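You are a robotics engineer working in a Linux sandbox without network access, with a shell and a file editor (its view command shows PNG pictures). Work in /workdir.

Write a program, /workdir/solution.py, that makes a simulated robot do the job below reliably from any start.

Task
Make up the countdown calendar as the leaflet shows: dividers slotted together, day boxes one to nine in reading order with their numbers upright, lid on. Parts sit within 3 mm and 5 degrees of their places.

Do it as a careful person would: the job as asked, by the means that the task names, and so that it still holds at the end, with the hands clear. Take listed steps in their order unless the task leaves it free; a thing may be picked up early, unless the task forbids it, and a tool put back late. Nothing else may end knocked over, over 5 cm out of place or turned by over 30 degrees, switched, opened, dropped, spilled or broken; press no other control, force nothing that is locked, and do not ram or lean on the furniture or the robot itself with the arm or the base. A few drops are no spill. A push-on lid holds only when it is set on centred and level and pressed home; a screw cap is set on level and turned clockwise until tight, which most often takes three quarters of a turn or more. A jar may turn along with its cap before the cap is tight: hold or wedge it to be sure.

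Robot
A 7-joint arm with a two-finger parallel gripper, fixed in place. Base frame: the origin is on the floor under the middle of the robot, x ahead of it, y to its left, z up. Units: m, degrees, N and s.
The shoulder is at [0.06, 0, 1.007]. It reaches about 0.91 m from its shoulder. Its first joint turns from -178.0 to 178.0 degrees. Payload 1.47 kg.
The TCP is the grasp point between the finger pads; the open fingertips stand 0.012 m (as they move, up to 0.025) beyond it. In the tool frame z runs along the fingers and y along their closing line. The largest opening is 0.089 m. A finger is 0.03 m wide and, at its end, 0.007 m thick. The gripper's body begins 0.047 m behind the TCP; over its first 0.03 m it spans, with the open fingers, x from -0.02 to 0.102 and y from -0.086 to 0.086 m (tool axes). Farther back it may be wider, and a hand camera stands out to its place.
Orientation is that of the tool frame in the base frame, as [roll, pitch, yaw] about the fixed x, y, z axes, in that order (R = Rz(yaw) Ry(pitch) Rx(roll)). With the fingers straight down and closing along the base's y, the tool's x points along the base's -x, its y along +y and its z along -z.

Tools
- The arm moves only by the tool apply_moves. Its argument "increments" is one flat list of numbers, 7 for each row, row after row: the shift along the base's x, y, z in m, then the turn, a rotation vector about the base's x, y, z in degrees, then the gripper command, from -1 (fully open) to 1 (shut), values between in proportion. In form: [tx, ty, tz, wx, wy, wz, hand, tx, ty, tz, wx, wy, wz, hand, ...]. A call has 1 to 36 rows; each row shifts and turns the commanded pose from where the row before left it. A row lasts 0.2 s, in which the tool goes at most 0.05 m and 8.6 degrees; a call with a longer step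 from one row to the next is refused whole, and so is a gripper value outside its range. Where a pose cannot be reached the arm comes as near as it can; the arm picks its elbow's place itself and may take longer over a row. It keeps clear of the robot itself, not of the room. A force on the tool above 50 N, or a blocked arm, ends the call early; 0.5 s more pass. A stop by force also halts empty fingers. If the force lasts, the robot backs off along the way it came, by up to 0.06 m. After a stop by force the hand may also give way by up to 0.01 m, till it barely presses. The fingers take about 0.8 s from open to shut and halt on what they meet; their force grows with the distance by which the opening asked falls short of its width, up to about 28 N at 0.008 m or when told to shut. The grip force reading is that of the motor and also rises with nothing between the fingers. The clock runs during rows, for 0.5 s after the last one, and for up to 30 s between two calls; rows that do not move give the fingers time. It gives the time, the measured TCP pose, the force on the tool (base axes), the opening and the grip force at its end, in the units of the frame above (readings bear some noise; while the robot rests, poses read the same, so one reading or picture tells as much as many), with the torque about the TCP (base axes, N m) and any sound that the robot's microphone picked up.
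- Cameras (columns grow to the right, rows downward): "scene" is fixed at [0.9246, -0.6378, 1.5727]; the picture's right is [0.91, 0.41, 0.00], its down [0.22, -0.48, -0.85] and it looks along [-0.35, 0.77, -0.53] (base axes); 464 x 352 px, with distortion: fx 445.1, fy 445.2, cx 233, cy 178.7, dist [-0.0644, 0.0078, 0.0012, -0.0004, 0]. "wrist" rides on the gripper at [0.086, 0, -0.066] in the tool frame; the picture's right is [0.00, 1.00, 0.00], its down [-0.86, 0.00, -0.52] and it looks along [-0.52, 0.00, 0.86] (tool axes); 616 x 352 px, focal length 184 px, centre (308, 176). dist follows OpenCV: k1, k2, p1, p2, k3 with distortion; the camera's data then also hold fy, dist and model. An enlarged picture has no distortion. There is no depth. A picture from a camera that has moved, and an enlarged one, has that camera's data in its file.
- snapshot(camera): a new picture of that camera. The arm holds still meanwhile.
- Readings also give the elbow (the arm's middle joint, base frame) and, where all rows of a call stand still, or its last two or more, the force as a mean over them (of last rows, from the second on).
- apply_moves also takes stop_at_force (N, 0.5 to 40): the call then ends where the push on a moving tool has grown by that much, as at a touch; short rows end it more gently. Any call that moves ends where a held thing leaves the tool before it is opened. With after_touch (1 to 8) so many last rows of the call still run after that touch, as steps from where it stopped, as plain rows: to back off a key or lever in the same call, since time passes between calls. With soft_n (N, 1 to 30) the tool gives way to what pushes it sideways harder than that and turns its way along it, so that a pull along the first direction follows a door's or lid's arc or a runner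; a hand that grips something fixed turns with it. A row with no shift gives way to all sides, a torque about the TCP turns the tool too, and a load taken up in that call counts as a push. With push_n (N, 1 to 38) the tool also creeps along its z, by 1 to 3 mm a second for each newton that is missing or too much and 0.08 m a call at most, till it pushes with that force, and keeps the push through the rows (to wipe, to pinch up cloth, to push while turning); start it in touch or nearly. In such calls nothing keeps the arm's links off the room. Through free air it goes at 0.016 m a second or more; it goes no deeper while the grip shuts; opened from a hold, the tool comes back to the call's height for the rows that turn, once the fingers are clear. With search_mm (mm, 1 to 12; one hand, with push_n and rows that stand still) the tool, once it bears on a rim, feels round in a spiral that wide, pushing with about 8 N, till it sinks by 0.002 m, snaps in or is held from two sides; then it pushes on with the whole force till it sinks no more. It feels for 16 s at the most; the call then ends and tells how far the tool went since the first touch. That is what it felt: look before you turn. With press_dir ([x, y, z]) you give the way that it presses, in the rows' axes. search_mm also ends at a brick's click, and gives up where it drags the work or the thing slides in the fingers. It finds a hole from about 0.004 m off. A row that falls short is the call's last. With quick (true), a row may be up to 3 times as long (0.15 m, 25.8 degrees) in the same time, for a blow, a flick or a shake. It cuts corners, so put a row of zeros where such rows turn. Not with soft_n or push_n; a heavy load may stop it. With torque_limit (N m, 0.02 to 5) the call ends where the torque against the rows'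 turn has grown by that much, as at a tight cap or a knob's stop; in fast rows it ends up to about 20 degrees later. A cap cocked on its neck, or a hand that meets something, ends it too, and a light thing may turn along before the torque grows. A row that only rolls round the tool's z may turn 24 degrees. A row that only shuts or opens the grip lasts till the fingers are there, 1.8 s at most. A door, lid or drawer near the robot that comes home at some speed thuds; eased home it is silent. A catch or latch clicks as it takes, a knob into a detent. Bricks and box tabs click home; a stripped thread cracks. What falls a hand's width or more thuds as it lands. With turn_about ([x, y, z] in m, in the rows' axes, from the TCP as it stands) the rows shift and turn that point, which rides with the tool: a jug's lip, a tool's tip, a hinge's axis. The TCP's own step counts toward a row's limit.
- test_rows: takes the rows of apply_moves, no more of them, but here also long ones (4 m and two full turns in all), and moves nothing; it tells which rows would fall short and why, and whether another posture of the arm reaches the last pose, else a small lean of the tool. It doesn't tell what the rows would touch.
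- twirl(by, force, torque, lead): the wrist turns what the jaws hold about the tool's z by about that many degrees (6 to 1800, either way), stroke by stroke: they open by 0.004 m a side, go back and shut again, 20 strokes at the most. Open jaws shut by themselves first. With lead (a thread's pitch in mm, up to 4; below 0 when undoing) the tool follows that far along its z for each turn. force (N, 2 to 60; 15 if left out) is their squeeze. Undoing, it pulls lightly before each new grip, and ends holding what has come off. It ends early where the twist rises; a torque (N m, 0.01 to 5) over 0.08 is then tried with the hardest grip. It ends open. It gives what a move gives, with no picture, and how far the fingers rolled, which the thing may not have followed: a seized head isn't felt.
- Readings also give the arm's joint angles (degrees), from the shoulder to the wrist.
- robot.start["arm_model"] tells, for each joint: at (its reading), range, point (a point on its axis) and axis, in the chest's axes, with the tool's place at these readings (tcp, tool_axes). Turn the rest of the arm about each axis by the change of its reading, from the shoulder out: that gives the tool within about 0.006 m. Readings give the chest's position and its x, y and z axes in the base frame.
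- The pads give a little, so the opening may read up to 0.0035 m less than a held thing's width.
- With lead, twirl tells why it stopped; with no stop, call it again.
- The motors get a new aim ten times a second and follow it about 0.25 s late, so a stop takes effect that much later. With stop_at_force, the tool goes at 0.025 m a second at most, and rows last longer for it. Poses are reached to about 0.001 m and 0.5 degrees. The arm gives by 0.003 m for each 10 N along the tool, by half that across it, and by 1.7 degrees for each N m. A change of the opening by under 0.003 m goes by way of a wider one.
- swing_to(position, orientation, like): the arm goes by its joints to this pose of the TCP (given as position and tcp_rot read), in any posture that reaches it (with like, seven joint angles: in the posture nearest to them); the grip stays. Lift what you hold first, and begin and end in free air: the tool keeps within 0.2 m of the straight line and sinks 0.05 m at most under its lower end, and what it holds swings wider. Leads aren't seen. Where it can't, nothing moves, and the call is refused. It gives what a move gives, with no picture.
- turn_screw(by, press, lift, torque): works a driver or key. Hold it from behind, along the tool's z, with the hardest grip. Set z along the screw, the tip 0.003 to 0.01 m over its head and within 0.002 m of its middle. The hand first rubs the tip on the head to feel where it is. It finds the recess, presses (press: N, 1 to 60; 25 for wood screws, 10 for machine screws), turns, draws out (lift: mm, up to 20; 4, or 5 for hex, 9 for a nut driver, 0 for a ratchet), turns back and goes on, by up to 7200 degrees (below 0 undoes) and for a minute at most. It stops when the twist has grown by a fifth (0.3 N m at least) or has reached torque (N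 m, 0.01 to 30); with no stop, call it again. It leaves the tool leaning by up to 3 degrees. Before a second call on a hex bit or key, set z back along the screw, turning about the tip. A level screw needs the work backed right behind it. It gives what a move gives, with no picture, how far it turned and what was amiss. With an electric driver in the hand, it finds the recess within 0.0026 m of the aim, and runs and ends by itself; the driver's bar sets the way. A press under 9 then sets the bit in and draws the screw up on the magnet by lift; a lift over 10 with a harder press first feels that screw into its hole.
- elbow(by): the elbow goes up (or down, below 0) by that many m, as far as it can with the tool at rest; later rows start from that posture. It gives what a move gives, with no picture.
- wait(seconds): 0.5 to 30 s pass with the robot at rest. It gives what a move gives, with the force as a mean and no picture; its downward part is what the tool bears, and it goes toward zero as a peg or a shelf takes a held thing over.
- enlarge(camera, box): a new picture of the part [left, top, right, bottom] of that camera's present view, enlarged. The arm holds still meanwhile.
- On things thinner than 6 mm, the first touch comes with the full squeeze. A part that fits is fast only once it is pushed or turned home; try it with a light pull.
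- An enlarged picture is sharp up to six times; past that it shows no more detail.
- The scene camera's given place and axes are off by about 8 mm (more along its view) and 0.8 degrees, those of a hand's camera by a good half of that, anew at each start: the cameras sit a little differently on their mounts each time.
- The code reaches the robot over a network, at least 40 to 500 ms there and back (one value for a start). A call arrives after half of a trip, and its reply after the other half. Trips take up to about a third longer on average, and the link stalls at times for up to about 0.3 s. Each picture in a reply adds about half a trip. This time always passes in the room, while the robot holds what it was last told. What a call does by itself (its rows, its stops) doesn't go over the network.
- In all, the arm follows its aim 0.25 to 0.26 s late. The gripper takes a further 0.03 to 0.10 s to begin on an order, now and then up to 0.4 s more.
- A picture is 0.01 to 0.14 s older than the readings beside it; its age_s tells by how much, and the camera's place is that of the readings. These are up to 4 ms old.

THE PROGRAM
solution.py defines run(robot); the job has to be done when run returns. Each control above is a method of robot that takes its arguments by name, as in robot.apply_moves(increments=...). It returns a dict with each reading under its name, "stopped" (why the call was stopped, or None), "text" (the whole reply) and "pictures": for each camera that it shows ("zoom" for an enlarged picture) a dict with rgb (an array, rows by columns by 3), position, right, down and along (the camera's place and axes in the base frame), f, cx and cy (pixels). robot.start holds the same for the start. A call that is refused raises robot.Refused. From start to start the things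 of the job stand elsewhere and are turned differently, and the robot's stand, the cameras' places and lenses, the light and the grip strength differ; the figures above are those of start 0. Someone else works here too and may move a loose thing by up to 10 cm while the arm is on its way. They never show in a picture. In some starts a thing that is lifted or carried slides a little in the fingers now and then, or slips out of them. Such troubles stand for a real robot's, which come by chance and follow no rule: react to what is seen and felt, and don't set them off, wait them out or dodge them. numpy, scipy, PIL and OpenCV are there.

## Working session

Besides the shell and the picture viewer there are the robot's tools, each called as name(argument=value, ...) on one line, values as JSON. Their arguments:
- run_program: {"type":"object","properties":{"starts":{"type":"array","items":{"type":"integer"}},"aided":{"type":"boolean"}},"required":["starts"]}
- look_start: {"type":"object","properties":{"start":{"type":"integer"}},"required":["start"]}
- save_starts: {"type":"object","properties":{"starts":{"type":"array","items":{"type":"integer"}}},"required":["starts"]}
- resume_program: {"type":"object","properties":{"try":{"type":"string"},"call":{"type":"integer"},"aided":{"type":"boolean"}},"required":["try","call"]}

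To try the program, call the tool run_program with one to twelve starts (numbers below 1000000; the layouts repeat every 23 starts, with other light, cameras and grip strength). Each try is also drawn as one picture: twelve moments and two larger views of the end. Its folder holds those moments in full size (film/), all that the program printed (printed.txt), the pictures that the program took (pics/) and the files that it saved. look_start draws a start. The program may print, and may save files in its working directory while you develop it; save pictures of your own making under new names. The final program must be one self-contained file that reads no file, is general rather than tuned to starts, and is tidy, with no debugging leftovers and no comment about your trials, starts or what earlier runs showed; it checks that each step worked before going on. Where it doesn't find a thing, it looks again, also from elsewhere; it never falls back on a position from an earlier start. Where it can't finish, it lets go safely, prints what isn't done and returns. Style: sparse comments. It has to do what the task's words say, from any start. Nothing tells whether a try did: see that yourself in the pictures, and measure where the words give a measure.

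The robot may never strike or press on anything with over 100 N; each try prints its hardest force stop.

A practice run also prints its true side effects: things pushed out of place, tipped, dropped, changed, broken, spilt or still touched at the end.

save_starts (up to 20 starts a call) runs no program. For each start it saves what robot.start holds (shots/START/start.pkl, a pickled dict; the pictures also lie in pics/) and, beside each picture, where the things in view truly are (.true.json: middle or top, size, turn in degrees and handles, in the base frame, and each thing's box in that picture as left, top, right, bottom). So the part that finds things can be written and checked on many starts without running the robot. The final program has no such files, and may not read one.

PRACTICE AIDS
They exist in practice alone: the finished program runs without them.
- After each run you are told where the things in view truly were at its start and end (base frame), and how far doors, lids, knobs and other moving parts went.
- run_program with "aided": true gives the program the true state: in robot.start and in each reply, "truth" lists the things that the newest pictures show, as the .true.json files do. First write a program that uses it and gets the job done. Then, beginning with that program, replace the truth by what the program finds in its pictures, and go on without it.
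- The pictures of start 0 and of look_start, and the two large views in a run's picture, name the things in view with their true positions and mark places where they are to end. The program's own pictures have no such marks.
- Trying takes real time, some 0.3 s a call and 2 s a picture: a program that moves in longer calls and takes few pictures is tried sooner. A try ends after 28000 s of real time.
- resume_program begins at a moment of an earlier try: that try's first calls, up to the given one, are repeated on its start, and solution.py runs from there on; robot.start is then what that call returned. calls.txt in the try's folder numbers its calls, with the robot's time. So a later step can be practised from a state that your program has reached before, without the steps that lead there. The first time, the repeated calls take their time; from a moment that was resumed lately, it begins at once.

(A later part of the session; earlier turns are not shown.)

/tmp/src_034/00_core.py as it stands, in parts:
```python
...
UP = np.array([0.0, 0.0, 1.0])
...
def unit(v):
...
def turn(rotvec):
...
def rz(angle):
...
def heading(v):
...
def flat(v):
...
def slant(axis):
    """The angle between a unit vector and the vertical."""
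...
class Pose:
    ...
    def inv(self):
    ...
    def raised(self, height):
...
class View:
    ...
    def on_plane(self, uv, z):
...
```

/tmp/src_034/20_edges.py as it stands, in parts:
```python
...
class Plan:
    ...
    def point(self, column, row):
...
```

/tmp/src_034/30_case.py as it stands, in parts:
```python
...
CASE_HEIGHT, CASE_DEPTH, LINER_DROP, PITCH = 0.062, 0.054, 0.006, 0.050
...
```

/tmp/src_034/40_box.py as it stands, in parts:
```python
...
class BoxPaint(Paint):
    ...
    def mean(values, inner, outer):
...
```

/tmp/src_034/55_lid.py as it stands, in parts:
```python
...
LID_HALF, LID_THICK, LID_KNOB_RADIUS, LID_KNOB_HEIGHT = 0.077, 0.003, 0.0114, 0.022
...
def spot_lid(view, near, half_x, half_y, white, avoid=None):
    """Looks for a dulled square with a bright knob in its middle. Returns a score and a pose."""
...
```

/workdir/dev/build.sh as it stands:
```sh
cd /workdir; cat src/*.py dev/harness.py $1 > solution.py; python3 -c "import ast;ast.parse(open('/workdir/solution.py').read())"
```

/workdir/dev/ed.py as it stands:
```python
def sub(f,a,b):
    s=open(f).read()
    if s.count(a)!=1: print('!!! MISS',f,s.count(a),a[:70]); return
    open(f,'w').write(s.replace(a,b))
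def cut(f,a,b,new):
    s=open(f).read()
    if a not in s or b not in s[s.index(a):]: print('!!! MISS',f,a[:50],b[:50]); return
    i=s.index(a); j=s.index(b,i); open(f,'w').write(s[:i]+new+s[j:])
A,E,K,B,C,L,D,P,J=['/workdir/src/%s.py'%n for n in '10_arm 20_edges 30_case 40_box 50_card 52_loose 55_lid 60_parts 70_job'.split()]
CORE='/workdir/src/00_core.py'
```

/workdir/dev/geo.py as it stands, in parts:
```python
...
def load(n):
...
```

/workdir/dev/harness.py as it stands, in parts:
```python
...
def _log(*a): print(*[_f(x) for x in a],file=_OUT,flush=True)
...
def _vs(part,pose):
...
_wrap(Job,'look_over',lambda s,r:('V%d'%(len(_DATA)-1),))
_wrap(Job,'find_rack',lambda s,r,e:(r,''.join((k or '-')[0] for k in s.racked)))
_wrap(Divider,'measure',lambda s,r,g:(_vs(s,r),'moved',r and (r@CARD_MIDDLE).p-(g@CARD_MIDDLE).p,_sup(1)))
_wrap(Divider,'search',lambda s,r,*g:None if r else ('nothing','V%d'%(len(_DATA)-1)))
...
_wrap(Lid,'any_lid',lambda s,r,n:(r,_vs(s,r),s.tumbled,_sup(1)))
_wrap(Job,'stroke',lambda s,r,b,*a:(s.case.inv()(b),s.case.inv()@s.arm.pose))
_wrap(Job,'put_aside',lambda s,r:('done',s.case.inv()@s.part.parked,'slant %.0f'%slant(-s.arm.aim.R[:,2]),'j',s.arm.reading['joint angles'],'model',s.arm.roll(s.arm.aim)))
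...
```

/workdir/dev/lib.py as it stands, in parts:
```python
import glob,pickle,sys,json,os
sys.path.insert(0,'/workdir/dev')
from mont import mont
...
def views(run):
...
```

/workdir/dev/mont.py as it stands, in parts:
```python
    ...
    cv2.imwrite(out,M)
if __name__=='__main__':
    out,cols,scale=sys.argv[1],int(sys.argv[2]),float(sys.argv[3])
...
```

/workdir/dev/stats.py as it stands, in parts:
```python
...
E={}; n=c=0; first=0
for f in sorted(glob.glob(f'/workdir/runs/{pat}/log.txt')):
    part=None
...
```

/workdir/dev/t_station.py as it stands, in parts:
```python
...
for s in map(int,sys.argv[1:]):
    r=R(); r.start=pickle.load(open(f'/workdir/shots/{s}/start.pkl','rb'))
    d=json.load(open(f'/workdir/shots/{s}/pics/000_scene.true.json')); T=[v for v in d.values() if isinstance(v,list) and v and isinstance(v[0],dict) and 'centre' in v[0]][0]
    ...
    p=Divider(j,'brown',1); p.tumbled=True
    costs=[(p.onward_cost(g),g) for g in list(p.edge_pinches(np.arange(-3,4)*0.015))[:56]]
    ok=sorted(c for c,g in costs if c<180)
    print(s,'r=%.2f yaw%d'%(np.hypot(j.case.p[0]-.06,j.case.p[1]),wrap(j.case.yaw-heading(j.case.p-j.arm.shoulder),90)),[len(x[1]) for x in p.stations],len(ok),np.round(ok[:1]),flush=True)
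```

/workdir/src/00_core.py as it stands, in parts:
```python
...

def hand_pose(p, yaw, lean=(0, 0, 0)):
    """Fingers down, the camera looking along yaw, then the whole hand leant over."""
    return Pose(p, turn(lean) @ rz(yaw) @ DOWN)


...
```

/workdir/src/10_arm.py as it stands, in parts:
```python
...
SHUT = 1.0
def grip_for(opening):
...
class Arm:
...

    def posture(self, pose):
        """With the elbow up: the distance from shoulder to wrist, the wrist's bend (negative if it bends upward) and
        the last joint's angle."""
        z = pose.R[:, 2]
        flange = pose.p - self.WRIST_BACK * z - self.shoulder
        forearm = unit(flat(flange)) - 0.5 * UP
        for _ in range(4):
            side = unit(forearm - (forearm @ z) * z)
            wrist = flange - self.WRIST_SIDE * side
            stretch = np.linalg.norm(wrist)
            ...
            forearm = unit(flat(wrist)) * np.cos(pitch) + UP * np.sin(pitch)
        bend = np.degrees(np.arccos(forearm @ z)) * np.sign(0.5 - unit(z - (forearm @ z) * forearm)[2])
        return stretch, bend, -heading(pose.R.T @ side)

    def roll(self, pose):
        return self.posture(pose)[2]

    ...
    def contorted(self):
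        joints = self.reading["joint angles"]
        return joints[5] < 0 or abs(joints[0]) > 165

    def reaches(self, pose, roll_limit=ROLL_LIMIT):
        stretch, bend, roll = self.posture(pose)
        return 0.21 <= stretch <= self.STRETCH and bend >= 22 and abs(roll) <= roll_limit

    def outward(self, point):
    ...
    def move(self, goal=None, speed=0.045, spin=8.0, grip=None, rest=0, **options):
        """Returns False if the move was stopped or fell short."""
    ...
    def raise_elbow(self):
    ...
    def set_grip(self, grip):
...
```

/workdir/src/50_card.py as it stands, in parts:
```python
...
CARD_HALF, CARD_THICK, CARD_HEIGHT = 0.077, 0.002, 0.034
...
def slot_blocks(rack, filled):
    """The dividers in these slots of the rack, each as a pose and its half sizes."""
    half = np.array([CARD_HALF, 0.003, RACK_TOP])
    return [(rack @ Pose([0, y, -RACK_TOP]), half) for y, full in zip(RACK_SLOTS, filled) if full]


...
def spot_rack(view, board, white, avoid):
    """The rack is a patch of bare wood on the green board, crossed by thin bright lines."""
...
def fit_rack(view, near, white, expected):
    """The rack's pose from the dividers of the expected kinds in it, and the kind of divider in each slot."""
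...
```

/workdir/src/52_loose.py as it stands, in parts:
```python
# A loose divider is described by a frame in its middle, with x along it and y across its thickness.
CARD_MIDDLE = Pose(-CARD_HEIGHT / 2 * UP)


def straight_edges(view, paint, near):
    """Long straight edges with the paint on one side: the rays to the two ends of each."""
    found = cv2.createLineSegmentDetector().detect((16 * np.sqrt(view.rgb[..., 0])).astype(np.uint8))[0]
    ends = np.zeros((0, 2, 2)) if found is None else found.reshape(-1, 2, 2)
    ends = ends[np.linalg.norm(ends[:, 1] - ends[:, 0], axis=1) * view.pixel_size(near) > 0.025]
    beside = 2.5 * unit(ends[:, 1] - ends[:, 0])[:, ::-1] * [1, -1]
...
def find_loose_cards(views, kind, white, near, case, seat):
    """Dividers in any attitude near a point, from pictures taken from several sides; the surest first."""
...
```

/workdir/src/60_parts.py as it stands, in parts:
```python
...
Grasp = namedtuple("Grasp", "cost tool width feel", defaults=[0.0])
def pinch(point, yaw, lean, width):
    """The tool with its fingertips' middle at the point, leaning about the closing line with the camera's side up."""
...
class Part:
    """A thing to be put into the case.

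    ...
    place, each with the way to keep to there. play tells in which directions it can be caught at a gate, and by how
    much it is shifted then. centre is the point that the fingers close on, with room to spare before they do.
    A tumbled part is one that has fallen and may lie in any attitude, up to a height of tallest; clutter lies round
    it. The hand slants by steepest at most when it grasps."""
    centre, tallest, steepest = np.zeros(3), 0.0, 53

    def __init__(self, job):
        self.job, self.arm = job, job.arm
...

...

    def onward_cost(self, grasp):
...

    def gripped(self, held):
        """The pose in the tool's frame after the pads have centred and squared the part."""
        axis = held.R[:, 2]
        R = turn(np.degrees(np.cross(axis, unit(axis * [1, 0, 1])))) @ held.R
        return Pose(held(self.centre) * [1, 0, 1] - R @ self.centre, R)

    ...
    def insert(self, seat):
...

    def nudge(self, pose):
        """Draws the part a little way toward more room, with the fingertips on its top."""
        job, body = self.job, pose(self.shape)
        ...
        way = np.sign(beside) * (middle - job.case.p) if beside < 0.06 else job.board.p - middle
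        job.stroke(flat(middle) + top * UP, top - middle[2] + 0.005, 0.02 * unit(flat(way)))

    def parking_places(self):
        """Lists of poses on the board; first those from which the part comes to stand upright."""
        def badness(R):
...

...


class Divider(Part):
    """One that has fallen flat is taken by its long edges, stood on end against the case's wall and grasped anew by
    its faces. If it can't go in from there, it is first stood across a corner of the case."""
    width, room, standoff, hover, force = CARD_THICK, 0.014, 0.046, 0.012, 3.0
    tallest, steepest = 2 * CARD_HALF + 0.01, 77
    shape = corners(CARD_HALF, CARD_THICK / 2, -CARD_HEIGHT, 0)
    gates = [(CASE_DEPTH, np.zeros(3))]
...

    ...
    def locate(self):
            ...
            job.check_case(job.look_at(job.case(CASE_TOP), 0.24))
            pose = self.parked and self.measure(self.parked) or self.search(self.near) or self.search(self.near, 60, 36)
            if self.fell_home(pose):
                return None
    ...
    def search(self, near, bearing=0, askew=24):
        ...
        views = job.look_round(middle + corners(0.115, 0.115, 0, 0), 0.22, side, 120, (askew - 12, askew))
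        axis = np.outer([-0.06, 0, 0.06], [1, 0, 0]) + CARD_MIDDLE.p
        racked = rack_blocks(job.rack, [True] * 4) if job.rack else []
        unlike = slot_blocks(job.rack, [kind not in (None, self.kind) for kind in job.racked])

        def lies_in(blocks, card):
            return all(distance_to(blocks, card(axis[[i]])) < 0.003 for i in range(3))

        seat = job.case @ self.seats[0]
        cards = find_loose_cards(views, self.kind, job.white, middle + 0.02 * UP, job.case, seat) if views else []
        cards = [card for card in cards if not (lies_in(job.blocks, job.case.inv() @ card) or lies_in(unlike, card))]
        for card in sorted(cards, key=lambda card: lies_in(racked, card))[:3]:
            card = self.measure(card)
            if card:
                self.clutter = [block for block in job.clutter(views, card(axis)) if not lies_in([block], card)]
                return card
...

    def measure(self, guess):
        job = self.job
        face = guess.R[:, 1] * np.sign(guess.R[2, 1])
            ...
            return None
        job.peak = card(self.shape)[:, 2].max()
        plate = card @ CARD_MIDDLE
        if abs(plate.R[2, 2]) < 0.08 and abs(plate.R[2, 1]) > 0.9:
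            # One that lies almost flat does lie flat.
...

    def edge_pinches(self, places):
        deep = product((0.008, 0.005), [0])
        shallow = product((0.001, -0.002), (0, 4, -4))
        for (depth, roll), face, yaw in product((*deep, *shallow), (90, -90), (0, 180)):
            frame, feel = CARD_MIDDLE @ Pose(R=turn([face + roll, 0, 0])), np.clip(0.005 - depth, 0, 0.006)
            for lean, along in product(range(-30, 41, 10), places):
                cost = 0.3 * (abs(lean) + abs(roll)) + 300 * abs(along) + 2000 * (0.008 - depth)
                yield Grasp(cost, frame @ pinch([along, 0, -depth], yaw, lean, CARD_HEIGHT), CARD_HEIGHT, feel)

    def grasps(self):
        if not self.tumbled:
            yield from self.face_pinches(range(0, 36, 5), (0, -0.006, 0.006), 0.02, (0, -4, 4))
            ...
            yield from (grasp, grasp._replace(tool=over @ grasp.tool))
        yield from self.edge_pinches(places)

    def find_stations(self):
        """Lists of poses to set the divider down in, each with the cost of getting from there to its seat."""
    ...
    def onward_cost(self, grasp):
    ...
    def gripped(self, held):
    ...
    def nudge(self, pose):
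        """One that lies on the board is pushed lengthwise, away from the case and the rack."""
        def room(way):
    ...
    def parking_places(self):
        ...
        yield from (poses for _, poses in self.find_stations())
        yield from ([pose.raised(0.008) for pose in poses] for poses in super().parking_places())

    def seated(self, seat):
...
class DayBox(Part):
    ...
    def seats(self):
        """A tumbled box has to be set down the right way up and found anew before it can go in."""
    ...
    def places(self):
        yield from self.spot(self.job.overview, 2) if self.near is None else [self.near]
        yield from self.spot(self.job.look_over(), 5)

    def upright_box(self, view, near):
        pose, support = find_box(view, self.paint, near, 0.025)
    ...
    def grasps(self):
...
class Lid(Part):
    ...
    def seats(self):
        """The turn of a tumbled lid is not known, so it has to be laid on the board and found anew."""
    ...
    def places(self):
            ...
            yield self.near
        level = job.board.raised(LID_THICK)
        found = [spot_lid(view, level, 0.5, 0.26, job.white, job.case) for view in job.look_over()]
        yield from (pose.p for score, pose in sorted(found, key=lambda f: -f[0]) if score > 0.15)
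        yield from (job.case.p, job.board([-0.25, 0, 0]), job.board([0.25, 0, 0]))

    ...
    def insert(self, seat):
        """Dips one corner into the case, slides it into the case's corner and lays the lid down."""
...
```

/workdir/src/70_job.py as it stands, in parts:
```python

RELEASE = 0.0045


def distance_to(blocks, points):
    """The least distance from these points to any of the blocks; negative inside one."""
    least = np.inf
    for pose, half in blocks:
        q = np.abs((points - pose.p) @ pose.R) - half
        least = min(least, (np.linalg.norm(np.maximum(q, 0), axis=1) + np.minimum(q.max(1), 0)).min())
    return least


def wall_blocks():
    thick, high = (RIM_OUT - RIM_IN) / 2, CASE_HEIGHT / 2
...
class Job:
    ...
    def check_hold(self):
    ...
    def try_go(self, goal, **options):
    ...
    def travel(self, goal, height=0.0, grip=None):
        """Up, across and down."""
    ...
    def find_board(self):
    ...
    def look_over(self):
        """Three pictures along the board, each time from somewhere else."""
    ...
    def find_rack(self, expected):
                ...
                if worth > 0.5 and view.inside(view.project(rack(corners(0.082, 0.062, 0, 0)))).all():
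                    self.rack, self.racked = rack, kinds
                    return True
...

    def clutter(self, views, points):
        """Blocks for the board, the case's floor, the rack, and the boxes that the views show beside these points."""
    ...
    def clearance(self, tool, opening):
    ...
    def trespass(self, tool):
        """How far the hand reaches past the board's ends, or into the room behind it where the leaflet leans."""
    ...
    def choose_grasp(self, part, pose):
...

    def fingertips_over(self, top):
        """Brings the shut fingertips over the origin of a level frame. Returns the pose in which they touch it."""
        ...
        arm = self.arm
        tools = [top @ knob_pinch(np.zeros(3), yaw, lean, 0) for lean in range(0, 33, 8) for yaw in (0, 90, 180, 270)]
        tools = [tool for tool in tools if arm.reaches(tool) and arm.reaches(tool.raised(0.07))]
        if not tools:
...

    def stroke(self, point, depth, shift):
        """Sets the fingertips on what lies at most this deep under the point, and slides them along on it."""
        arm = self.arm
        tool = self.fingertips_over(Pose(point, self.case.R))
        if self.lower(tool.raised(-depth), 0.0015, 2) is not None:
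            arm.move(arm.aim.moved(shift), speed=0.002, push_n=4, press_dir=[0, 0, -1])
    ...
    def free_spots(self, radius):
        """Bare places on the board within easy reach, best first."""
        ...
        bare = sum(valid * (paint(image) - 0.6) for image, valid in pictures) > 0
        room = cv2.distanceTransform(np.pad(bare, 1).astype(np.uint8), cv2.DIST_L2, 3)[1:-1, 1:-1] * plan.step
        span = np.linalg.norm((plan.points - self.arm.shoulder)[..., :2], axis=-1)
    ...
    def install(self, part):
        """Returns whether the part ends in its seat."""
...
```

View /tmp/m.png

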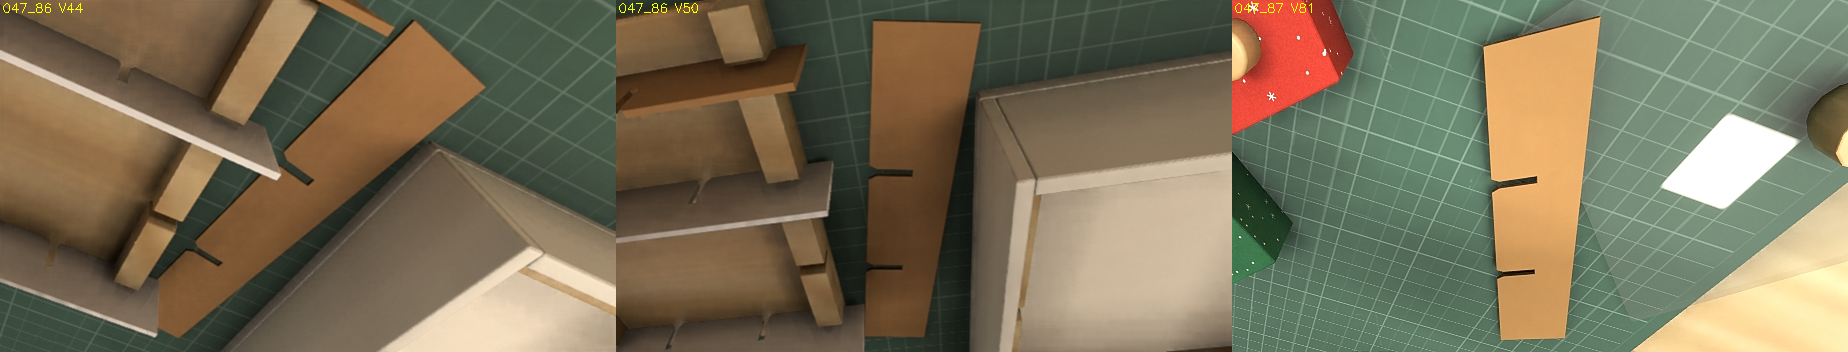

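```bash
cd /workdir; cat > /tmp/e.py <<'EOF'
exec(open('/workdir/dev/ed.py').read())
cut(P,'    def edge_pinches(self, places):','    def grasps(self):','''    def edge_pinches(self, places):
        """On a flat ground only a corner of each fingertip gets low enough."""
        deep = [(depth, lean, 0, 0) for depth in (0.008, 0.005) for lean in range(-30, 41, 10)]
        shallow = [(depth - 0.00025 * abs(lean), lean, roll, feel) for depth, feel in ((0.0035, 0.004), (0.0005, 0.006))
                   for lean in (-20, -10, 10, 20, 30) for roll in (0, 4, -4)]
        for (depth, lean, roll, feel), face, yaw, along in product(deep + shallow, (90, -90), (0, 180), places):
            tool = CARD_MIDDLE @ Pose(R=turn([face + roll, 0, 0])) @ pinch([along, 0, -depth], yaw, lean, CARD_HEIGHT)
            cost = 0.3 * (abs(lean) + abs(roll)) + 300 * abs(along) + 2000 * (0.008 - depth)
            yield Grasp(cost, tool, CARD_HEIGHT, feel)

''')
sub(P,'yield from self.edge_pinches(places)','yield from self.edge_pinches((*places, -0.06, 0.06, -0.075, 0.075))')
sub(P,'''        axis = np.outer([-0.06, 0, 0.06], [1, 0, 0]) + CARD_MIDDLE.p
        racked = rack''','''        racked = rack''')
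cut(P,'''
        def lies_in(blocks, card):''','    def measure(self','''        seat = job.case @ self.seats[0]
        cards = find_loose_cards(views, self.kind, job.white, middle + 0.02 * UP, job.case, seat) if views else []
        cards = [card for card in cards if not (lies_in(job.blocks, job.case.inv() @ card) or lies_in(unlike, card))]
        cards.sort(key=lambda card: lies_in(racked, card))
        return next(filter(None, (self.measure(card, views) for card in cards[:3])), None)

''')
sub(P,'    def measure(self, guess):\n','    def measure(self, guess, wider_views):\n')
sub(P,'''        job.peak = card(self.shape)[:, 2].max()
''','''        job.peak = card(self.shape)[:, 2].max()
        self.clutter = [block for block in job.clutter(wider_views, card(CARD_AXIS)) if not lies_in([block], card)]
''')
sub(P,'''            pose = self.parked and self.measure(self.parked) or self.search(self.near) or self.search(self.near, 60, 36)
''','''            pose = self.parked and self.measure(self.parked, job.overview)
            pose = pose or self.search(self.near) or self.search(self.near, 60, 36)
''')
sub(L,'''CARD_MIDDLE = Pose(-CARD_HEIGHT / 2 * UP)

''','''CARD_MIDDLE = Pose(-CARD_HEIGHT / 2 * UP)
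CARD_AXIS = CARD_MIDDLE(np.outer([-0.06, 0, 0.06], [1, 0, 0]))


def lies_in(blocks, card):
    return all(distance_to(blocks, point[None]) < 0.003 for point in card(CARD_AXIS))

''')
cut(J,'def distance_to(','def wall_blocks','')
sub(CORE,'''def hand_pose(p''','''def distance_to(blocks, points):
    """The least distance from these points to any block, given as a pose and half sizes; negative inside one."""
    least = np.inf
    for pose, half in blocks:
        q = np.abs((points - pose.p) @ pose.R) - half
        least = min(least, (np.linalg.norm(np.maximum(q, 0), axis=1) + np.minimum(q.max(1), 0)).min())
    return least


def hand_pose(p''')
sub(C,'''    """The dividers in these slots of the rack, each as a pose and its half sizes."""
''','''    """The dividers in these slots of the rack."""
''')
sub('/workdir/dev/harness.py',"lambda s,r,g:(_vs(s,r),'moved'","lambda s,r,g,*a:(_vs(s,r),'moved'")
# strokes
cut(P,'''        """One that lies on the board is pushed lengthwise''','    def parking_places(self):\n        if self.home','''        """One that lies on the board is pushed lengthwise with the fingertips' corner, if it can, away from the case."""
        def room(way):
            ahead = np.array([middle + (CARD_HALF + 0.03) * way + 0.01 * UP])
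            return min(distance_to(job.blocks, job.case.inv()(ahead)), distance_to(self.clutter, ahead), 0.01)

        job, middle, along = self.job, pose(CARD_MIDDLE.p), unit(flat(pose.R[:, 0]))
        if middle[2] > job.board.p[2] + 0.005:
            return super().nudge(pose)
        away = unit(flat(middle - job.case.p))
        way = max((along, -along), key=lambda way: (room(way), way @ away))
        start = Pose(middle - (CARD_HALF + 0.02) * way + 0.005 * away, rz(heading(way)))
        job.stroke(start, 0.015, 0.055 * way, [(0, 12), (180, -12)])

''')
sub(P,'job.stroke(flat(middle) + top * UP, top','job.stroke(Pose(flat(middle) + top * UP, job.case.R), top')
sub(J,'''    def stroke(self, point, depth, shift):
        """Sets the fingertips on what lies at most this deep under the point, and slides them along on it."""
        arm = self.arm
        tool = self.fingertips_over(Pose(point, self.case.R))
''','''    def stroke(self, top, depth, shift, stances=STANCES):
        """Sets the fingertips on what lies at most this deep under a level frame, and slides them along on it."""
        arm = self.arm
        tool = self.fingertips_over(top, stances)
''')
sub(J,'def fingertips_over(self, top):','def fingertips_over(self, top, stances=STANCES):')
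sub(J,'for lean in range(0, 33, 8) for yaw in (0, 90, 180, 270)]\n        tools','for yaw, lean in stances]\n        tools')
sub(J,'RELEASE = 0.0045\n','RELEASE = 0.0045\nSTANCES = [(yaw, lean) for lean in range(0, 33, 8) for yaw in (0, 90, 180, 270)]\n')
sub('/workdir/dev/harness.py',"(s.case.inv()(b),","(s.case.inv()@b,")
# lid
sub(J,'''        room = cv2.distanceTransform(''','''        if not isinstance(self.part, Lid):
            bare &= np.abs(self.spot_lids()[0][1].inv()(plan.points)[..., :2]).max(-1) > LID_HALF + 0.01
        room = cv2.distanceTransform(''')
sub(J,'''    def clutter(self, views''','''    def spot_lids(self):
        """Where each picture of the board shows the lid, with a score; the best first."""
        level = self.board.raised(LID_THICK)
        found = [spot_lid(view, level, 0.5, 0.26, self.white, self.case) for view in self.overview]
        return sorted(found, key=lambda f: -f[0])

    def clutter(self, views''')
cut(P,'''        level = job.board.raised(LID_THICK)
        found''','        yield from (job.case.p, job.board','''        job.look_over()
        yield from (pose.p for score, pose in job.spot_lids() if score > 0.15)
''')
EOF
python3 /tmp/e.py; awk 'length>120' src/*.py; sed -n '/^def spot_lid/,/^def /p' src/55_lid.py
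cat > dev/t_choose.py <<'EOF'
import sys,time; sys.path.insert(0,'/workdir/dev')
from lib import *
class R: pass
def setup(run,k,nseated):
    V=views('/workdir/runs/'+run); v=V[k]; s=int(run.split('start')[1])%23
    r=R(); r.start=pickle.load(open(f'/workdir/shots/{s}/start.pkl','rb')); j=Job(r)
    j.white=v.info['white']; j.case=Pose(*v.info['case']); j.board=Pose(*v.info['board']); j.arm.trespass=j.trespass; j.overview=V[:3]
    parts=[Divider(j,kind,sd) for kind in('brown','grey') for sd in(1,-1)]
    for p in parts[:nseated]: j.blocks+=p.blocks
    p=parts[nseated]; p.tumbled=True
    rv=[w for w in V[:k] if w.tag.endswith('find_rack')][-1]
    j.rack,j.racked,_=fit_rack(rv,spot_rack(rv,j.board,j.white,j.case)[1],j.white,{p.kind,'grey'}); j.racked[j.racked.index(p.kind)]=None
    g=V[k-2:k+1]; j.look_round=lambda *a,**kw: g
    near=np.mean([w.on_plane(np.array([w.size/2]),0.76)[0] for w in g],0)
    return j,p,p.search(near)
if __name__=='__main__':
  for a in sys.argv[1:]:
    run,k,n=a.split(':'); j,p,pose=setup(run.replace('_','_start'),int(k),int(n)); t=time.time()
    g=j.choose_grasp(p,pose)
    print(a,pose.p,g and (g.cost,g.tool.p*1e3,g.feel,round(slant(-(pose@g.tool).R[:,2])),p.onward_cost(g)),'%.1fs'%(time.time()-t),[len(x[1]) for x in p.stations or []])
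EOF
python3 dev/t_choose.py 047_78:65:3 047_86:18:0 046_83:25:0 047_87:28:1 047_88:52:0
```

```text
        """One that lies on the board is pushed lengthwise with the fingertips' corner, if it can, away from the case."""
def spot_lid(view, near, half_x, half_y, white, avoid=None):
    """Looks for a dulled square with a bright knob in its middle. Returns a score and a pose."""
    step = 0.002
    plan = Plan(near, half_x + 0.115, half_y + 0.115, step)
    image, valid = plan.of(view)
    rich = cv2.medianBlur(richness(image, white).astype(np.float32), 3)
    top, top_valid = Plan(near.raised(LID_KNOB_HEIGHT), half_x + 0.115, half_y + 0.115, step).of(view)
    light = np.log(top[..., 0] + 10) * Paint(white + KNOB_TINT, 0.3)(top) ** 0.1
    knob = cv2.filter2D(light, -1, ring(step, 0, 0.009)) - cv2.filter2D(light, -1, ring(step, 0.013, 0.018))
    knob = cv2.dilate(np.clip(knob, -0.2, 0.3) * top_valid, np.ones((3, 3), np.uint8))
    if avoid is not None:
        knob[np.abs(avoid.inv()(plan.points)[..., :2]).max(-1) < RIM_OUT + 0.04] = -1
    layers = np.dstack([rich, valid, knob]).astype(np.float32)
    side, length = LID_HALF / step, int(0.144 / step) | 1
    best = (-1.0, near)
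    for angle in range(0, 90, 3):
        turned, point = plan.turned(layers, angle)
        rich, ok = turned[..., 0], cv2.erode(turned[..., 1], np.ones((5, 5), np.uint8)) > 0.99
        sides = []
        for dx, dy in ((1, 0), (0, 1)):
            change = shifted(rich, 2 * dx, 2 * dy) - shifted(rich, -2 * dx, -2 * dy)
            for s in (1, -1):
                edge = np.where(ok, np.clip(s * change, -0.15, 0.25), 0.02).astype(np.float32)
                sides.append(shifted(cv2.blur(edge, (1, length) if dx else (length, 1)), s * side * dx, s * side * dy))
        sides = np.sort(sides, 0)
        value, where = best_pixel((sides[0] + 2 * sides[1] + sides[2] + sides[3]) / 5 + 0.5 * turned[..., 2])
        if value > best[0]:
            best = (value, Pose(point(*where), near.R @ rz(angle)))
    return best


def lid_marks(view, lid, reach, white):
047_78:65:3 [0.55 0.2  0.75] (np.float64(17.0), array([ -4.15, -22.51, -17.  ]), 0.004, 10, 180) 2.3s [8, 8, 8]
047_86:18:0 [0.5  0.31 0.84] (np.float64(0.0), array([ 0. ,  0. , 10.5]), 0.0, 13, 0) 0.2s []
046_83:25:0 [0.43 0.35 0.75] (40.7, array([-79.15, -22.46, -15.43]), 0.004, 10, np.float64(97.25670140112271)) 0.7s [8, 10, 8]
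047_87:28:1 [0.29 0.71 0.77] None 0.6s []
047_88:52:0 [0.19 0.52 0.75] (np.float64(37.5), array([ 26.94,  24.68, -17.  ]), 0.004, 30, np.float64(87.24873759904987)) 5.7s [8, 8, 8]
```

```bash
cd /workdir; cat > /tmp/e.py <<'EOF'
exec(open('/workdir/dev/ed.py').read())
sub(P,'''is pushed lengthwise with the fingertips' corner, if it can, away from the case.''','''is pushed lengthwise by the fingertips' corner, best away from the case.''')
sub(P,'''        axis = held.R[:, 2]
        R = turn(np.degrees(np.cross(axis, unit(axis * [1, 0, 1])))) @ held.R
''','''        R = held.R
        for axis in self.squared:
            if abs(R[1, axis]) < 0.7:
                R = turn(np.degrees(np.cross(R[:, axis], unit(R[:, axis] * [1, 0, 1])))) @ R
''')
cut(P,'''    def gripped(self, held):
        axis = held.R[:, np.abs''','    def nudge(self, pose):\n        """One','')
sub(P,'''    centre, tallest, steepest = np.zeros(3), 0.0, 53
''','''    squared, tallest, steepest = [2], 0.0, 53
''')
sub(P,'''    tallest, steepest = 2 * CARD_HALF + 0.01, 77
''','''    centre, squared, tallest, steepest = CARD_MIDDLE.p, [0, 2], 2 * CARD_HALF + 0.01, 77
''')
cut(P,'''much it is shifted then.''','''    squared, tallest''','''much it is shifted then. The fingers close on centre, with room to spare before they do, and the squared axes
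    come to lie along the pads. A tumbled part is one that has fallen and may lie in any attitude, up to a height of
    tallest; clutter lies round it. The hand slants by steepest at most when it grasps."""
''')
sub(P,'''        deep = [(depth, lean, 0, 0) for depth in (0.008, 0.005) for lean in range(-30, 41, 10)]
''','''        deep = list(product((0.008, 0.005), range(-30, 41, 10), (0, 15, -15), [0]))
''')
sub(P,'cost = 0.3 * (abs(lean) + abs(roll)) + 300','cost = 0.3 * abs(lean) + 0.1 * roll ** 2 + 300')
EOF
python3 /tmp/e.py; awk 'length>120' src/*.py; cat > /tmp/t.py <<'EOF'
import sys; sys.path.insert(0,'/workdir/dev')
from t_choose import *
j,p,pose=setup('047_start78',65,3); st=p.find_stations()
for g in p.edge_pinches([-0.075,-0.045,0,0.045,0.075]):
    if g.feel==0.006 and abs(g.tool.R[2,1])>0.999 and g.tool.p[1]>0 and g.tool.R[2,1]>0:
        out=[]
        for c,poses in st[1:]:
            for q in poses:
                t=q@g.tool
                if t.R[2,2]<0: out.append('%d:%.2f/%d/%d/c%d/t%d'%(c,*j.arm.posture(t),1e3*j.clearance(t,0.05),1e3*j.trespass(t)))
        out=[o for o in sorted(set(out)) if 'c-' not in o]
        print(np.round(g.tool.p*1e3),round(g.tool.R[0,2],2),' '.join(out))
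EOF
python3 /tmp/t.py; python3 dev/t_choose.py 047_78:65:3 047_86:44:0 046_83:25:0 047_87:28:1 047_88:52:0
```

```text
[-67.  27. -17.] -0.34 
[-37.  27. -17.] -0.34 
[  8.  27. -17.] -0.34 60:0.17/67/179/c9/t0 60:0.35/35/178/c17/t0 60:0.63/129/-178/c17/t0 60:0.81/150/-178/c9/t118 90:0.17/67/179/c9/t0 90:0.35/35/178/c17/t0 90:0.63/129/-178/c17/t0 90:0.81/150/-178/c9/t118
[ 53.  27. -17.] -0.34 60:0.16/51/177/c53/t0 60:0.36/-27/178/c56/t0 60:0.63/133/-178/c56/t0 60:0.82/153/-177/c53/t100 90:0.16/51/177/c53/t0 90:0.36/-27/178/c56/t0 90:0.63/133/-178/c56/t0 90:0.82/153/-177/c53/t100
[ 83.  27. -17.] -0.34 60:0.16/-41/177/c83/t0 60:0.37/-22/178/c85/t0 60:0.63/136/-178/c85/t0 60:0.82/155/-177/c83/t88 90:0.16/-41/177/c83/t0 90:0.37/-22/178/c85/t0 90:0.63/136/-178/c85/t0 90:0.82/155/-177/c83/t88
[-71.  26. -17.] -0.17 
[-41.  26. -17.] -0.17 
[  4.  26. -17.] -0.17 60:0.32/54/178/c13/t0 60:0.66/149/-177/c13/t0 90:0.32/54/178/c13/t0 90:0.66/149/-177/c13/t0
[ 49.  26. -17.] -0.17 60:0.15/78/179/c39/t0 60:0.33/46/178/c49/t0 60:0.65/153/-177/c49/t0 60:0.84/160/-177/c39/t120 90:0.15/78/179/c39/t0 90:0.33/46/178/c49/t0 90:0.65/153/-177/c49/t0 90:0.84/160/-177/c39/t120
[ 79.  26. -17.] -0.17 60:0.14/66/178/c68/t0 60:0.33/-40/178/c77/t0 60:0.65/155/-177/c77/t0 60:0.84/162/-177/c68/t108 90:0.14/66/178/c68/t0 90:0.33/-40/178/c77/t0 90:0.65/155/-177/c77/t0 90:0.84/162/-177/c68/t108
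[-79.  26. -17.] 0.17 60:0.14/66/-1/c17/t0 60:0.33/-40/-1/c32/t0 60:0.65/155/2/c32/t0 60:0.84/162/2/c17/t108 90:0.14/66/-1/c17/t0 90:0.33/-40/-1/c32/t0 90:0.65/155/2/c32/t0 90:0.84/162/2/c17/t108
[-49.  26. -17.] 0.17 60:0.33/46/-1/c4/t0 60:0.65/153/2/c4/t0 90:0.33/46/-1/c4/t0 90:0.65/153/2/c4/t0
[ -4.  26. -17.] 0.17 
[ 41.  26. -17.] 0.17 
[ 71.  26. -17.] 0.17 
[-83.  27. -17.] 0.34 60:0.16/-41/-2/c32/t0 60:0.37/-22/-1/c44/t0 60:0.63/136/1/c44/t0 60:0.82/155/2/c32/t88 90:0.16/-41/-2/c32/t0 90:0.37/-22/-1/c44/t0 90:0.63/136/1/c44/t0 90:0.82/155/2/c32/t88
[-53.  27. -17.] 0.34 60:0.16/51/-2/c2/t0 60:0.36/-27/-1/c22/t0 60:0.63/133/1/c22/t0 60:0.82/153/2/c2/t100 90:0.16/51/-2/c2/t0 90:0.36/-27/-1/c22/t0 90:0.63/133/1/c22/t0 90:0.82/153/2/c2/t100
[ -8.  27. -17.] 0.34 
[ 37.  27. -17.] 0.34 
[ 67.  27. -17.] 0.34 
[-87.  28. -17.] 0.5 60:0.20/-23/4/c49/t0 60:0.41/-6/8/c61/t0 60:0.60/122/1/c61/t0 60:0.80/148/1/c49/t60 90:0.20/-23/4/c49/t0 90:0.41/-6/8/c61/t0 90:0.60/122/1/c61/t0 90:0.80/148/1/c49/t60
[-57.  28. -17.] 0.5 60:0.19/-31/-1/c19/t0 60:0.40/-10/-2/c37/t0 60:0.60/119/1/c37/t0 60:0.79/146/1/c19/t72 90:0.19/-31/-1/c19/t0 90:0.40/-10/-2/c37/t0 90:0.60/119/1/c37/t0 90:0.79/146/1/c19/t72
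[-12.  28. -17.] 0.5 
[ 33.  28. -17.] 0.5 
[ 63.  28. -17.] 0.5 
047_78:65:3 [0.55 0.2  0.75] (np.float64(17.0), array([ -4.15, -22.51, -17.  ]), 0.004, 10, 180) 2.6s [8, 8, 8]
047_86:44:0 [0.47 0.32 0.75] None 1.1s []
046_83:25:0 [0.43 0.35 0.75] (41.1, array([-79.15, -22.46, -15.43]), 0.004, 10, np.float64(97.25670140112271)) 1.2s [8, 10, 8]
047_87:28:1 [0.29 0.71 0.77] (np.float64(40.5), array([-18.06,  12.24, -13.72]), 0, 14, 180) 1.0s [8, 6, 4]
047_88:52:0 [0.19 0.52 0.75] (np.float64(37.5), array([ 26.94,  24.68, -17.  ]), 0.004, 30, np.float64(87.24873759904987)) 6.5s [8, 8, 8]
```

```bash
cd /workdir; grep -h "put_aside done" runs/047_*/log.txt | sed 's/.*slant/s/; s/model/m/' | awk '$2>45'; grep -c -e refused -e UNWOUND runs/047_*/log.txt | tr '\n' ' '
cat > /tmp/e.py <<'EOF'
exec(open('/workdir/dev/ed.py').read())
sub(A,'''        bend = np.degrees(np.arccos(forearm @ z)) * np.sign(0.5 - unit(z - (forearm @ z) * forearm)[2])
        return stretch, bend, -heading(pose.R.T @ side)
''','''        upward = unit(np.cross(forearm, z)) @ unit(np.cross(forearm, UP))
        return stretch, np.degrees(np.arccos(forearm @ z)) * np.sign(0.7 - upward), -heading(pose.R.T @ side)
''')
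sub(P,'''        yield from ([pose.raised(0.008) for pose in poses] for poses in super().parking_places())
''','''        for poses in super().parking_places():
            yield [pose.raised(0.008) for pose in poses if abs(pose.R[:, 0] @ self.arm.outward(pose.p)) < 0.5]
''')
sub(P,'''its faces. If it can't go in from there, it is first stood across a corner of the case."""''','''its faces. If it can't go in from there, it is first stood across a corner of the case. If it can't be stood up
    as it is held, it is laid on the board crosswise to the arm, where the hand has the most choice."""''')
EOF
python3 /tmp/e.py; awk 'length>120' src/*.py
sed -i 's/list(p.edge_pinches(np.arange(-3,4)\*0.015))\[:56\]/p.edge_pinches(np.arange(-3,4)*0.015) if g.feel==0.004 and g.tool.R[2,1]>0.999 and g.tool.p[1]>0/; s/np.round(ok\[:1\])/sorted({round(np.degrees(np.arcsin(g.tool.R[0,2]))) for c,g in costs if c<180})/' dev/t_station.py
(python3 dev/t_station.py $(seq 0 2 22) > /tmp/a.txt & python3 dev/t_station.py $(seq 1 2 22) > /tmp/b.txt; wait); cat /tmp/a.txt /tmp/b.txt | sort -k2
```

```text
s 65 j (31.4 11.6 -6.7 127 58.9 84.9 -142) m -142
s 54 j (42.6 3.3 19.6 128 -53.9 78.2 133) m 132
s 64 j (34.2 57 24.5 50.9 -9 139 13) m 1.44
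s 54 j (14.2 45.2 35.3 70.7 -22.1 126 4) m -10.2
s 64 j (6.1 24.1 38 117 70.2 51.4 51.7) m 49.1
s 75 j (36.3 50 14.9 81.5 66.4 76.9 -128) m -130
s 85 j (17.7 51.3 24.7 87 69.7 75.4 -132) m -135
runs/047_start75/log.txt:0 runs/047_start78/log.txt:0 runs/047_start83/log.txt:0 runs/047_start85/log.txt:0 runs/047_start86/log.txt:0 runs/047_start87/log.txt:0 runs/047_start88/log.txt:0 runs/047_start89/log.txt:0 6 r=0.42 yaw0 [8, 4, 12] 17 [-20, -10, 10, 20, 30]
10 r=0.46 yaw-9 [8, 4, 10] 13 [-20, -10, 10, 20, 30]
4 r=0.47 yaw-8 [8, 4, 8] 6 [10, 20, 30]
11 r=0.48 yaw-19 [8, 4, 10] 10 [-20, 10, 20, 30]
15 r=0.48 yaw-5 [8, 8, 8] 5 [20, 30]
9 r=0.49 yaw-1 [8, 8, 8] 5 [20, 30]
5 r=0.49 yaw10 [8, 8, 8] 5 [20, 30]
14 r=0.49 yaw12 [8, 10, 10] 16 [-20, -10, 20, 30]
19 r=0.51 yaw-1 [8, 8, 8] 3 [30]
3 r=0.51 yaw-18 [8, 8, 8] 6 [10, 20, 30]
8 r=0.51 yaw-18 [8, 8, 8] 6 [10, 20, 30]
21 r=0.52 yaw-5 [8, 8, 8] 3 [30]
17 r=0.52 yaw21 [8, 8, 8] 15 [-20, -10, 20, 30]
13 r=0.53 yaw-1 [8, 8, 8] 0 []
7 r=0.53 yaw-6 [8, 6, 6] 0 []
16 r=0.54 yaw-25 [8, 8, 8] 10 [-20, 10, 20, 30]
2 r=0.54 yaw-6 [8, 6, 6] 0 []
22 r=0.55 yaw0 [8, 6, 6] 0 []
12 r=0.56 yaw-4 [8, 6, 6] 0 []
1 r=0.59 yaw-10 [8, 6, 6] 0 []
0 r=0.59 yaw-6 [8, 4, 4] 0 []
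20 r=0.62 yaw-14 [8, 8, 6] 6 [10, 20, 30]
18 r=0.64 yaw-11 [8, 4, 4] 0 []
```

```bash
cd /workdir; cat > /tmp/e.py <<'EOF'
exec(open('/workdir/dev/ed.py').read())
cut(A,'    def posture(self, pose):','    def roll(self','''    def points_ahead(self, pose):
        z, out = pose.R[:, 2], self.outward(pose.p - self.WRIST_BACK * pose.R[:, 2])
        return z @ out > 0.78 and abs(np.cross(out, z)[2]) < 0.4

    def posture(self, pose):
        """With the elbow up: the distance from shoulder to wrist, whether the wrist is at ease, and the last joint's
        angle. The wrist can be straight or bent upward only while the hand points ahead."""
        z, ahead = pose.R[:, 2], self.points_ahead(pose)
        flange = pose.p - self.WRIST_BACK * z - self.shoulder
        forearm = unit(flat(flange)) - 0.5 * UP
        for _ in range(4):
            side = unit(UP - z[2] * z if ahead else forearm - (forearm @ z) * z)
            wrist = flange - self.WRIST_SIDE * side
            stretch = np.linalg.norm(wrist)
            cosine = (self.FOREARM ** 2 + stretch ** 2 - self.UPPER_ARM ** 2) / (2 * self.FOREARM * stretch)
            pitch = np.arcsin(wrist[2] / stretch) - np.arccos(min(cosine, 1)) - self.FOREARM_SKEW
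            forearm = unit(flat(wrist)) * np.cos(pitch) + UP * np.sin(pitch)
        bent = forearm @ z < 0.927 and unit(np.cross(forearm, z)) @ unit(np.cross(forearm, UP)) < 0.7
        at_ease = wrist[2] > -0.145 and stretch > 0.3 if ahead else bent
        return stretch, at_ease, -heading(pose.R.T @ side)

''')
sub(A,'''        stretch, bend, roll = self.posture(pose)
        return 0.21 <= stretch <= self.STRETCH and bend >= 22 and''','''        stretch, at_ease, roll = self.posture(pose)
        return 0.21 <= stretch <= self.STRETCH and at_ease and''')
sub(A,'return joints[5] < 0 or abs','return joints[5] < 0 and not self.points_ahead(self.aim) or abs')
EOF
python3 /tmp/e.py; grep -n "posture(" src/*.py
cat > dev/x_ahead.py <<'EOF'


def _prep(self):
    self.find_board(); arm=self.arm; self.board.p[2]=0.748
    out=arm.outward(self.board.p); h=heading(out)
    J=lambda: ' '.join('%d'%a for a in arm.reading['joint angles'])
    k=0
    for r,side,sl in product((0.55,0.61,0.69),(0,8,-14),(64,74)):
        k+=1
        home=hand_pose(flat(arm.shoulder)+0.5*rz(25*(-1)**k)@out+1.0*UP,h-180+25*(-1)**k+(0,90,-120)[k%3])
        self.travel(home)
        a=J()
        o=rz(side)@out
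        goal=hand_pose(flat(arm.shoulder)+r*out+0.99*UP,h+side-180,sl*np.cross(o,UP))
        ok=self.try_go(goal,speed=0.03,spin=6.0,rest=1); arm.raise_elbow()
        ok2=self.try_go(goal.raised(-0.08),speed=0.01,rest=1)
        print(r,side,sl,int(arm.points_ahead(goal)),int(arm.reaches(goal.raised(-0.11))),int(ok),int(ok2),'|',a,'|',J(),'m%d'%arm.roll(goal))
Job.prepare=_prep
Job.make_up=lambda s:None
EOF
sh dev/build.sh dev/x_ahead.py
```

```text
src/10_arm.py:91:    def posture(self, pose):
src/10_arm.py:109:        return self.posture(pose)[2]
src/10_arm.py:122:        stretch, at_ease, roll = self.posture(pose)
```

run_program(starts=[13], aided=true)

```text
start 13: the program ran to its end; ended at 268 s after 64 calls; force stops 0; side effects: none; picture: runs/048_start13/film.png
truly, at the start (base frame, m): calendar case middle [0.428, 0.385, 0.779], turned -45.0 degrees; divider middle [0.293, 0.555, 0.771], turned -45.0 degrees; divider middle [0.35, 0.612, 0.771], turned -45.0 degrees; divider middle [0.265, 0.527, 0.771], turned -45.0 degrees; divider middle [0.322, 0.583, 0.771], turned -45.0 degrees; day box middle [0.454, 0.178, 0.77], turned 77.0 degrees; day box middle [0.107, 0.54, 0.77], turned 9.0 degrees; day box middle [0.54, 0.269, 0.77], turned -74.0 degrees; day box middle [0.307, 0.298, 0.77], turned 163.0 degrees; day box middle [0.617, 0.067, 0.77], turned 91.0 degrees; day box middle [0.615, 0.435, 0.762], turned -43.0 degrees; day box middle [0.152, 0.472, 0.77], turned -71.0 degrees; day box middle [0.381, 0.226, 0.77], turned -72.0 degrees; day box middle [0.376, 0.732, 0.762], turned -83.0 degrees; calendar lid middle [0.716, 0.178, 0.76], turned -134.0 degrees; project board middle [0.414, 0.371, 0.744], turned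 -45.0 degrees
truly, at the end (base frame, m): calendar case middle [0.428, 0.385, 0.779], turned -45.0 degrees; divider middle [0.293, 0.555, 0.771], turned -45.0 degrees; divider middle [0.35, 0.612, 0.771], turned -45.0 degrees; divider middle [0.265, 0.527, 0.771], turned -45.0 degrees; divider middle [0.322, 0.583, 0.771], turned -45.0 degrees; day box middle [0.454, 0.178, 0.77], turned 77.0 degrees; day box middle [0.107, 0.54, 0.77], turned 9.0 degrees; day box middle [0.54, 0.269, 0.77], turned -74.0 degrees; day box middle [0.307, 0.298, 0.77], turned 163.0 degrees; day box middle [0.617, 0.067, 0.77], turned 91.0 degrees; day box middle [0.615, 0.435, 0.762], turned -43.0 degrees; day box middle [0.152, 0.472, 0.77], turned -71.0 degrees; day box middle [0.381, 0.226, 0.77], turned -72.0 degrees; day box middle [0.376, 0.732, 0.762], turned -83.0 degrees; calendar lid middle [0.716, 0.178, 0.76], turned -134.0 degrees; leaflet middle [0.697, 0.591, 0.873], turned -48.0 degrees
0.55 0 64 1 1 1 1 | 43 4 -22 106 2 68 -91 | -1 30 55 147 16 -54 -30 m0
0.55 0 74 1 1 1 1 | 139 16 -76 106 16 70 107 | 124 24 -76 141 174 41 -152 m0
0.55 8 64 1 1 1 1 | 76 9 -58 105 8 70 -6 | 59 5 -14 134 159 24 -163 m0
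0.55 8 74 1 1 1 1 | 93 5 -23 106 2 68 -91 | 57 6 -14 141 163 42 -169 m0
0.55 -14 64 1 1 1 1 | 87 11 -72 106 12 70 110 | 102 29 -48 147 17 -44 18 m0
0.55 -14 74 1 1 1 1 | 78 4 -7 106 0 69 0 | 82 32 -25 145 24 -63 10 m0
0.61 0 64 1 1 1 1 | 30 3 -9 107 0 68 -90 | 26 27 23 136 8 -46 -14 m0
0.61 0 74 1 1 1 1 | 120 6 -51 107 5 68 116 | 15 40 36 134 5 -63 -24 m0
0.61 8 64 1 1 1 1 | 59 6 -40 106 4 68 -3 | 48 15 -3 122 158 22 -163 m0
0.61 8 74 1 1 1 1 | 85 4 -15 107 1 68 -91 | 52 15 -9 128 163 39 -167 m0
0.61 -14 64 1 1 1 1 | 87 14 -72 106 14 69 109 | 76 18 -28 120 -148 21 165 m0
0.61 -14 74 1 1 1 1 | 30 6 42 106 -4 68 3 | 54 16 -4 127 -152 40 164 m0
0.69 0 64 1 1 1 1 | -22 6 45 107 -5 67 -86 | 71 41 -35 116 -18 -40 33 m0
0.69 0 74 1 1 1 1 | 55 5 15 107 -1 68 121 | 65 45 -24 116 -4 -53 19 m0
0.69 8 64 1 1 1 1 | -2 4 23 108 -2 67 1 | 33 36 7 117 -17 -37 3 m0
0.69 8 74 1 1 1 1 | 12 10 62 107 -9 68 -82 | 33 42 8 115 -15 -51 0 m0
0.69 -14 64 1 1 1 1 | 34 5 -14 107 1 68 118 | 76 40 -26 115 24 -32 4 m0
0.69 -14 74 1 1 1 1 | 95 5 -25 106 2 68 -1 | 71 45 -19 114 26 -48 3 m0
Not done: the whole job.
```

```bash
cd /workdir; grep -e refused -e UNWOUND -e short runs/048_*/log.txt | cut -c1-160; (python3 dev/t_station.py $(seq 0 2 22) > /tmp/a.txt & python3 dev/t_station.py $(seq 1 2 22) > /tmp/b.txt; wait); cat /tmp/a.txt /tmp/b.txt | sort -k2 | sed 's/\[-20, -10, 10, 20, 30\]/all/' | tr '\n' ';'
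cat > dev/x_lay.py <<'EOF'


_ARMED=[None]
_place=Job.place
def _place2(self,part):
    if _ARMED[0] is None: return _place(self,part)
    mode,rng=_ARMED[0]; _ARMED[0]=None
    for _ in range(200):
        if mode=='wall':
            wall=min((self.case@Pose(R=rz(a)) for a in (0,90,180,270)),key=lambda w:w.R[:,1]@(self.rack.p-w.p))
            pose=wall@Pose([rng.uniform(-.03,.03),-0.114,-CASE_HEIGHT+CARD_HEIGHT+0.012],turn([-9,0,0])@rz(180*rng.integers(2)))
        else:
            pose=Pose(next(self.free_spots(0.077))+(CARD_HEIGHT+0.008)*UP,rz(rng.uniform(0,360))@turn([9,0,0]))
        tool=pose@self.held.inv()
        if self.arm.reaches(tool) and self.arm.reaches(tool.raised(0.08)): break
    else: return _place(self,part)
    self.travel(tool)
    self.arm.move(grip=grip_for(0.012),rest=2); self.arm.move(self.arm.aim.raised(0.06),speed=0.008); self.arm.set_grip(SHUT)
    _log('   DROP',mode); self.check_hold()
Job.place=_place2
def _mk(self):
    rng=np.random.default_rng(int(abs(self.robot.start['position'][0])*1e4)+1)
    parts=[Divider(self,kind,side) for kind in ('brown','grey') for side in (1,-1)][:3]; self.undone=list(parts)
    for part,mode in zip(parts,('flat','wall','flat')):
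        _ARMED[0]=(mode,rng); self.tries_left=10
        try: ok=self.install(part) or self.install(part)
        except Trouble as e: ok=False; _log('XX FAILED',part.name,e)
        print('=>',mode,ok)
        if not ok: return
        self.undone.remove(part)
Job.make_up=_mk
EOF
sh dev/build.sh dev/x_lay.py
```

```text
6 r=0.42 yaw0 [8, 4, 12] 17 all;10 r=0.46 yaw-9 [8, 4, 10] 13 all;4 r=0.47 yaw-8 [8, 4, 8] 6 [10, 20, 30];11 r=0.48 yaw-19 [8, 4, 10] 10 [-20, 10, 20, 30];15 r=0.48 yaw-5 [8, 8, 8] 5 [20, 30];9 r=0.49 yaw-1 [8, 8, 8] 5 [20, 30];5 r=0.49 yaw10 [8, 8, 8] 7 [-20, -10, 20, 30];14 r=0.49 yaw12 [8, 10, 10] 16 [-20, -10, 20, 30];19 r=0.51 yaw-1 [8, 8, 8] 9 [-20, -10, 30];3 r=0.51 yaw-18 [8, 8, 8] 6 [10, 20, 30];8 r=0.51 yaw-18 [8, 8, 8] 6 [10, 20, 30];21 r=0.52 yaw-5 [8, 8, 8] 9 [-20, -10, 30];17 r=0.52 yaw21 [8, 8, 8] 15 [-20, -10, 20, 30];13 r=0.53 yaw-1 [8, 8, 8] 6 [-20, -10];7 r=0.53 yaw-6 [8, 6, 6] 6 [-20, -10];16 r=0.54 yaw-25 [8, 8, 8] 10 [-20, 10, 20, 30];2 r=0.54 yaw-6 [8, 6, 6] 6 [-20, -10];22 r=0.55 yaw0 [8, 6, 6] 6 [-20, -10];12 r=0.56 yaw-4 [8, 6, 6] 6 [-20, -10];1 r=0.59 yaw-10 [8, 6, 6] 6 [-20, -10];0 r=0.59 yaw-6 [8, 4, 4] 0 [];20 r=0.62 yaw-14 [8, 8, 6] 12 all;18 r=0.64 yaw-11 [8, 6, 4] 13 [-20, -10, 20, 30];
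```

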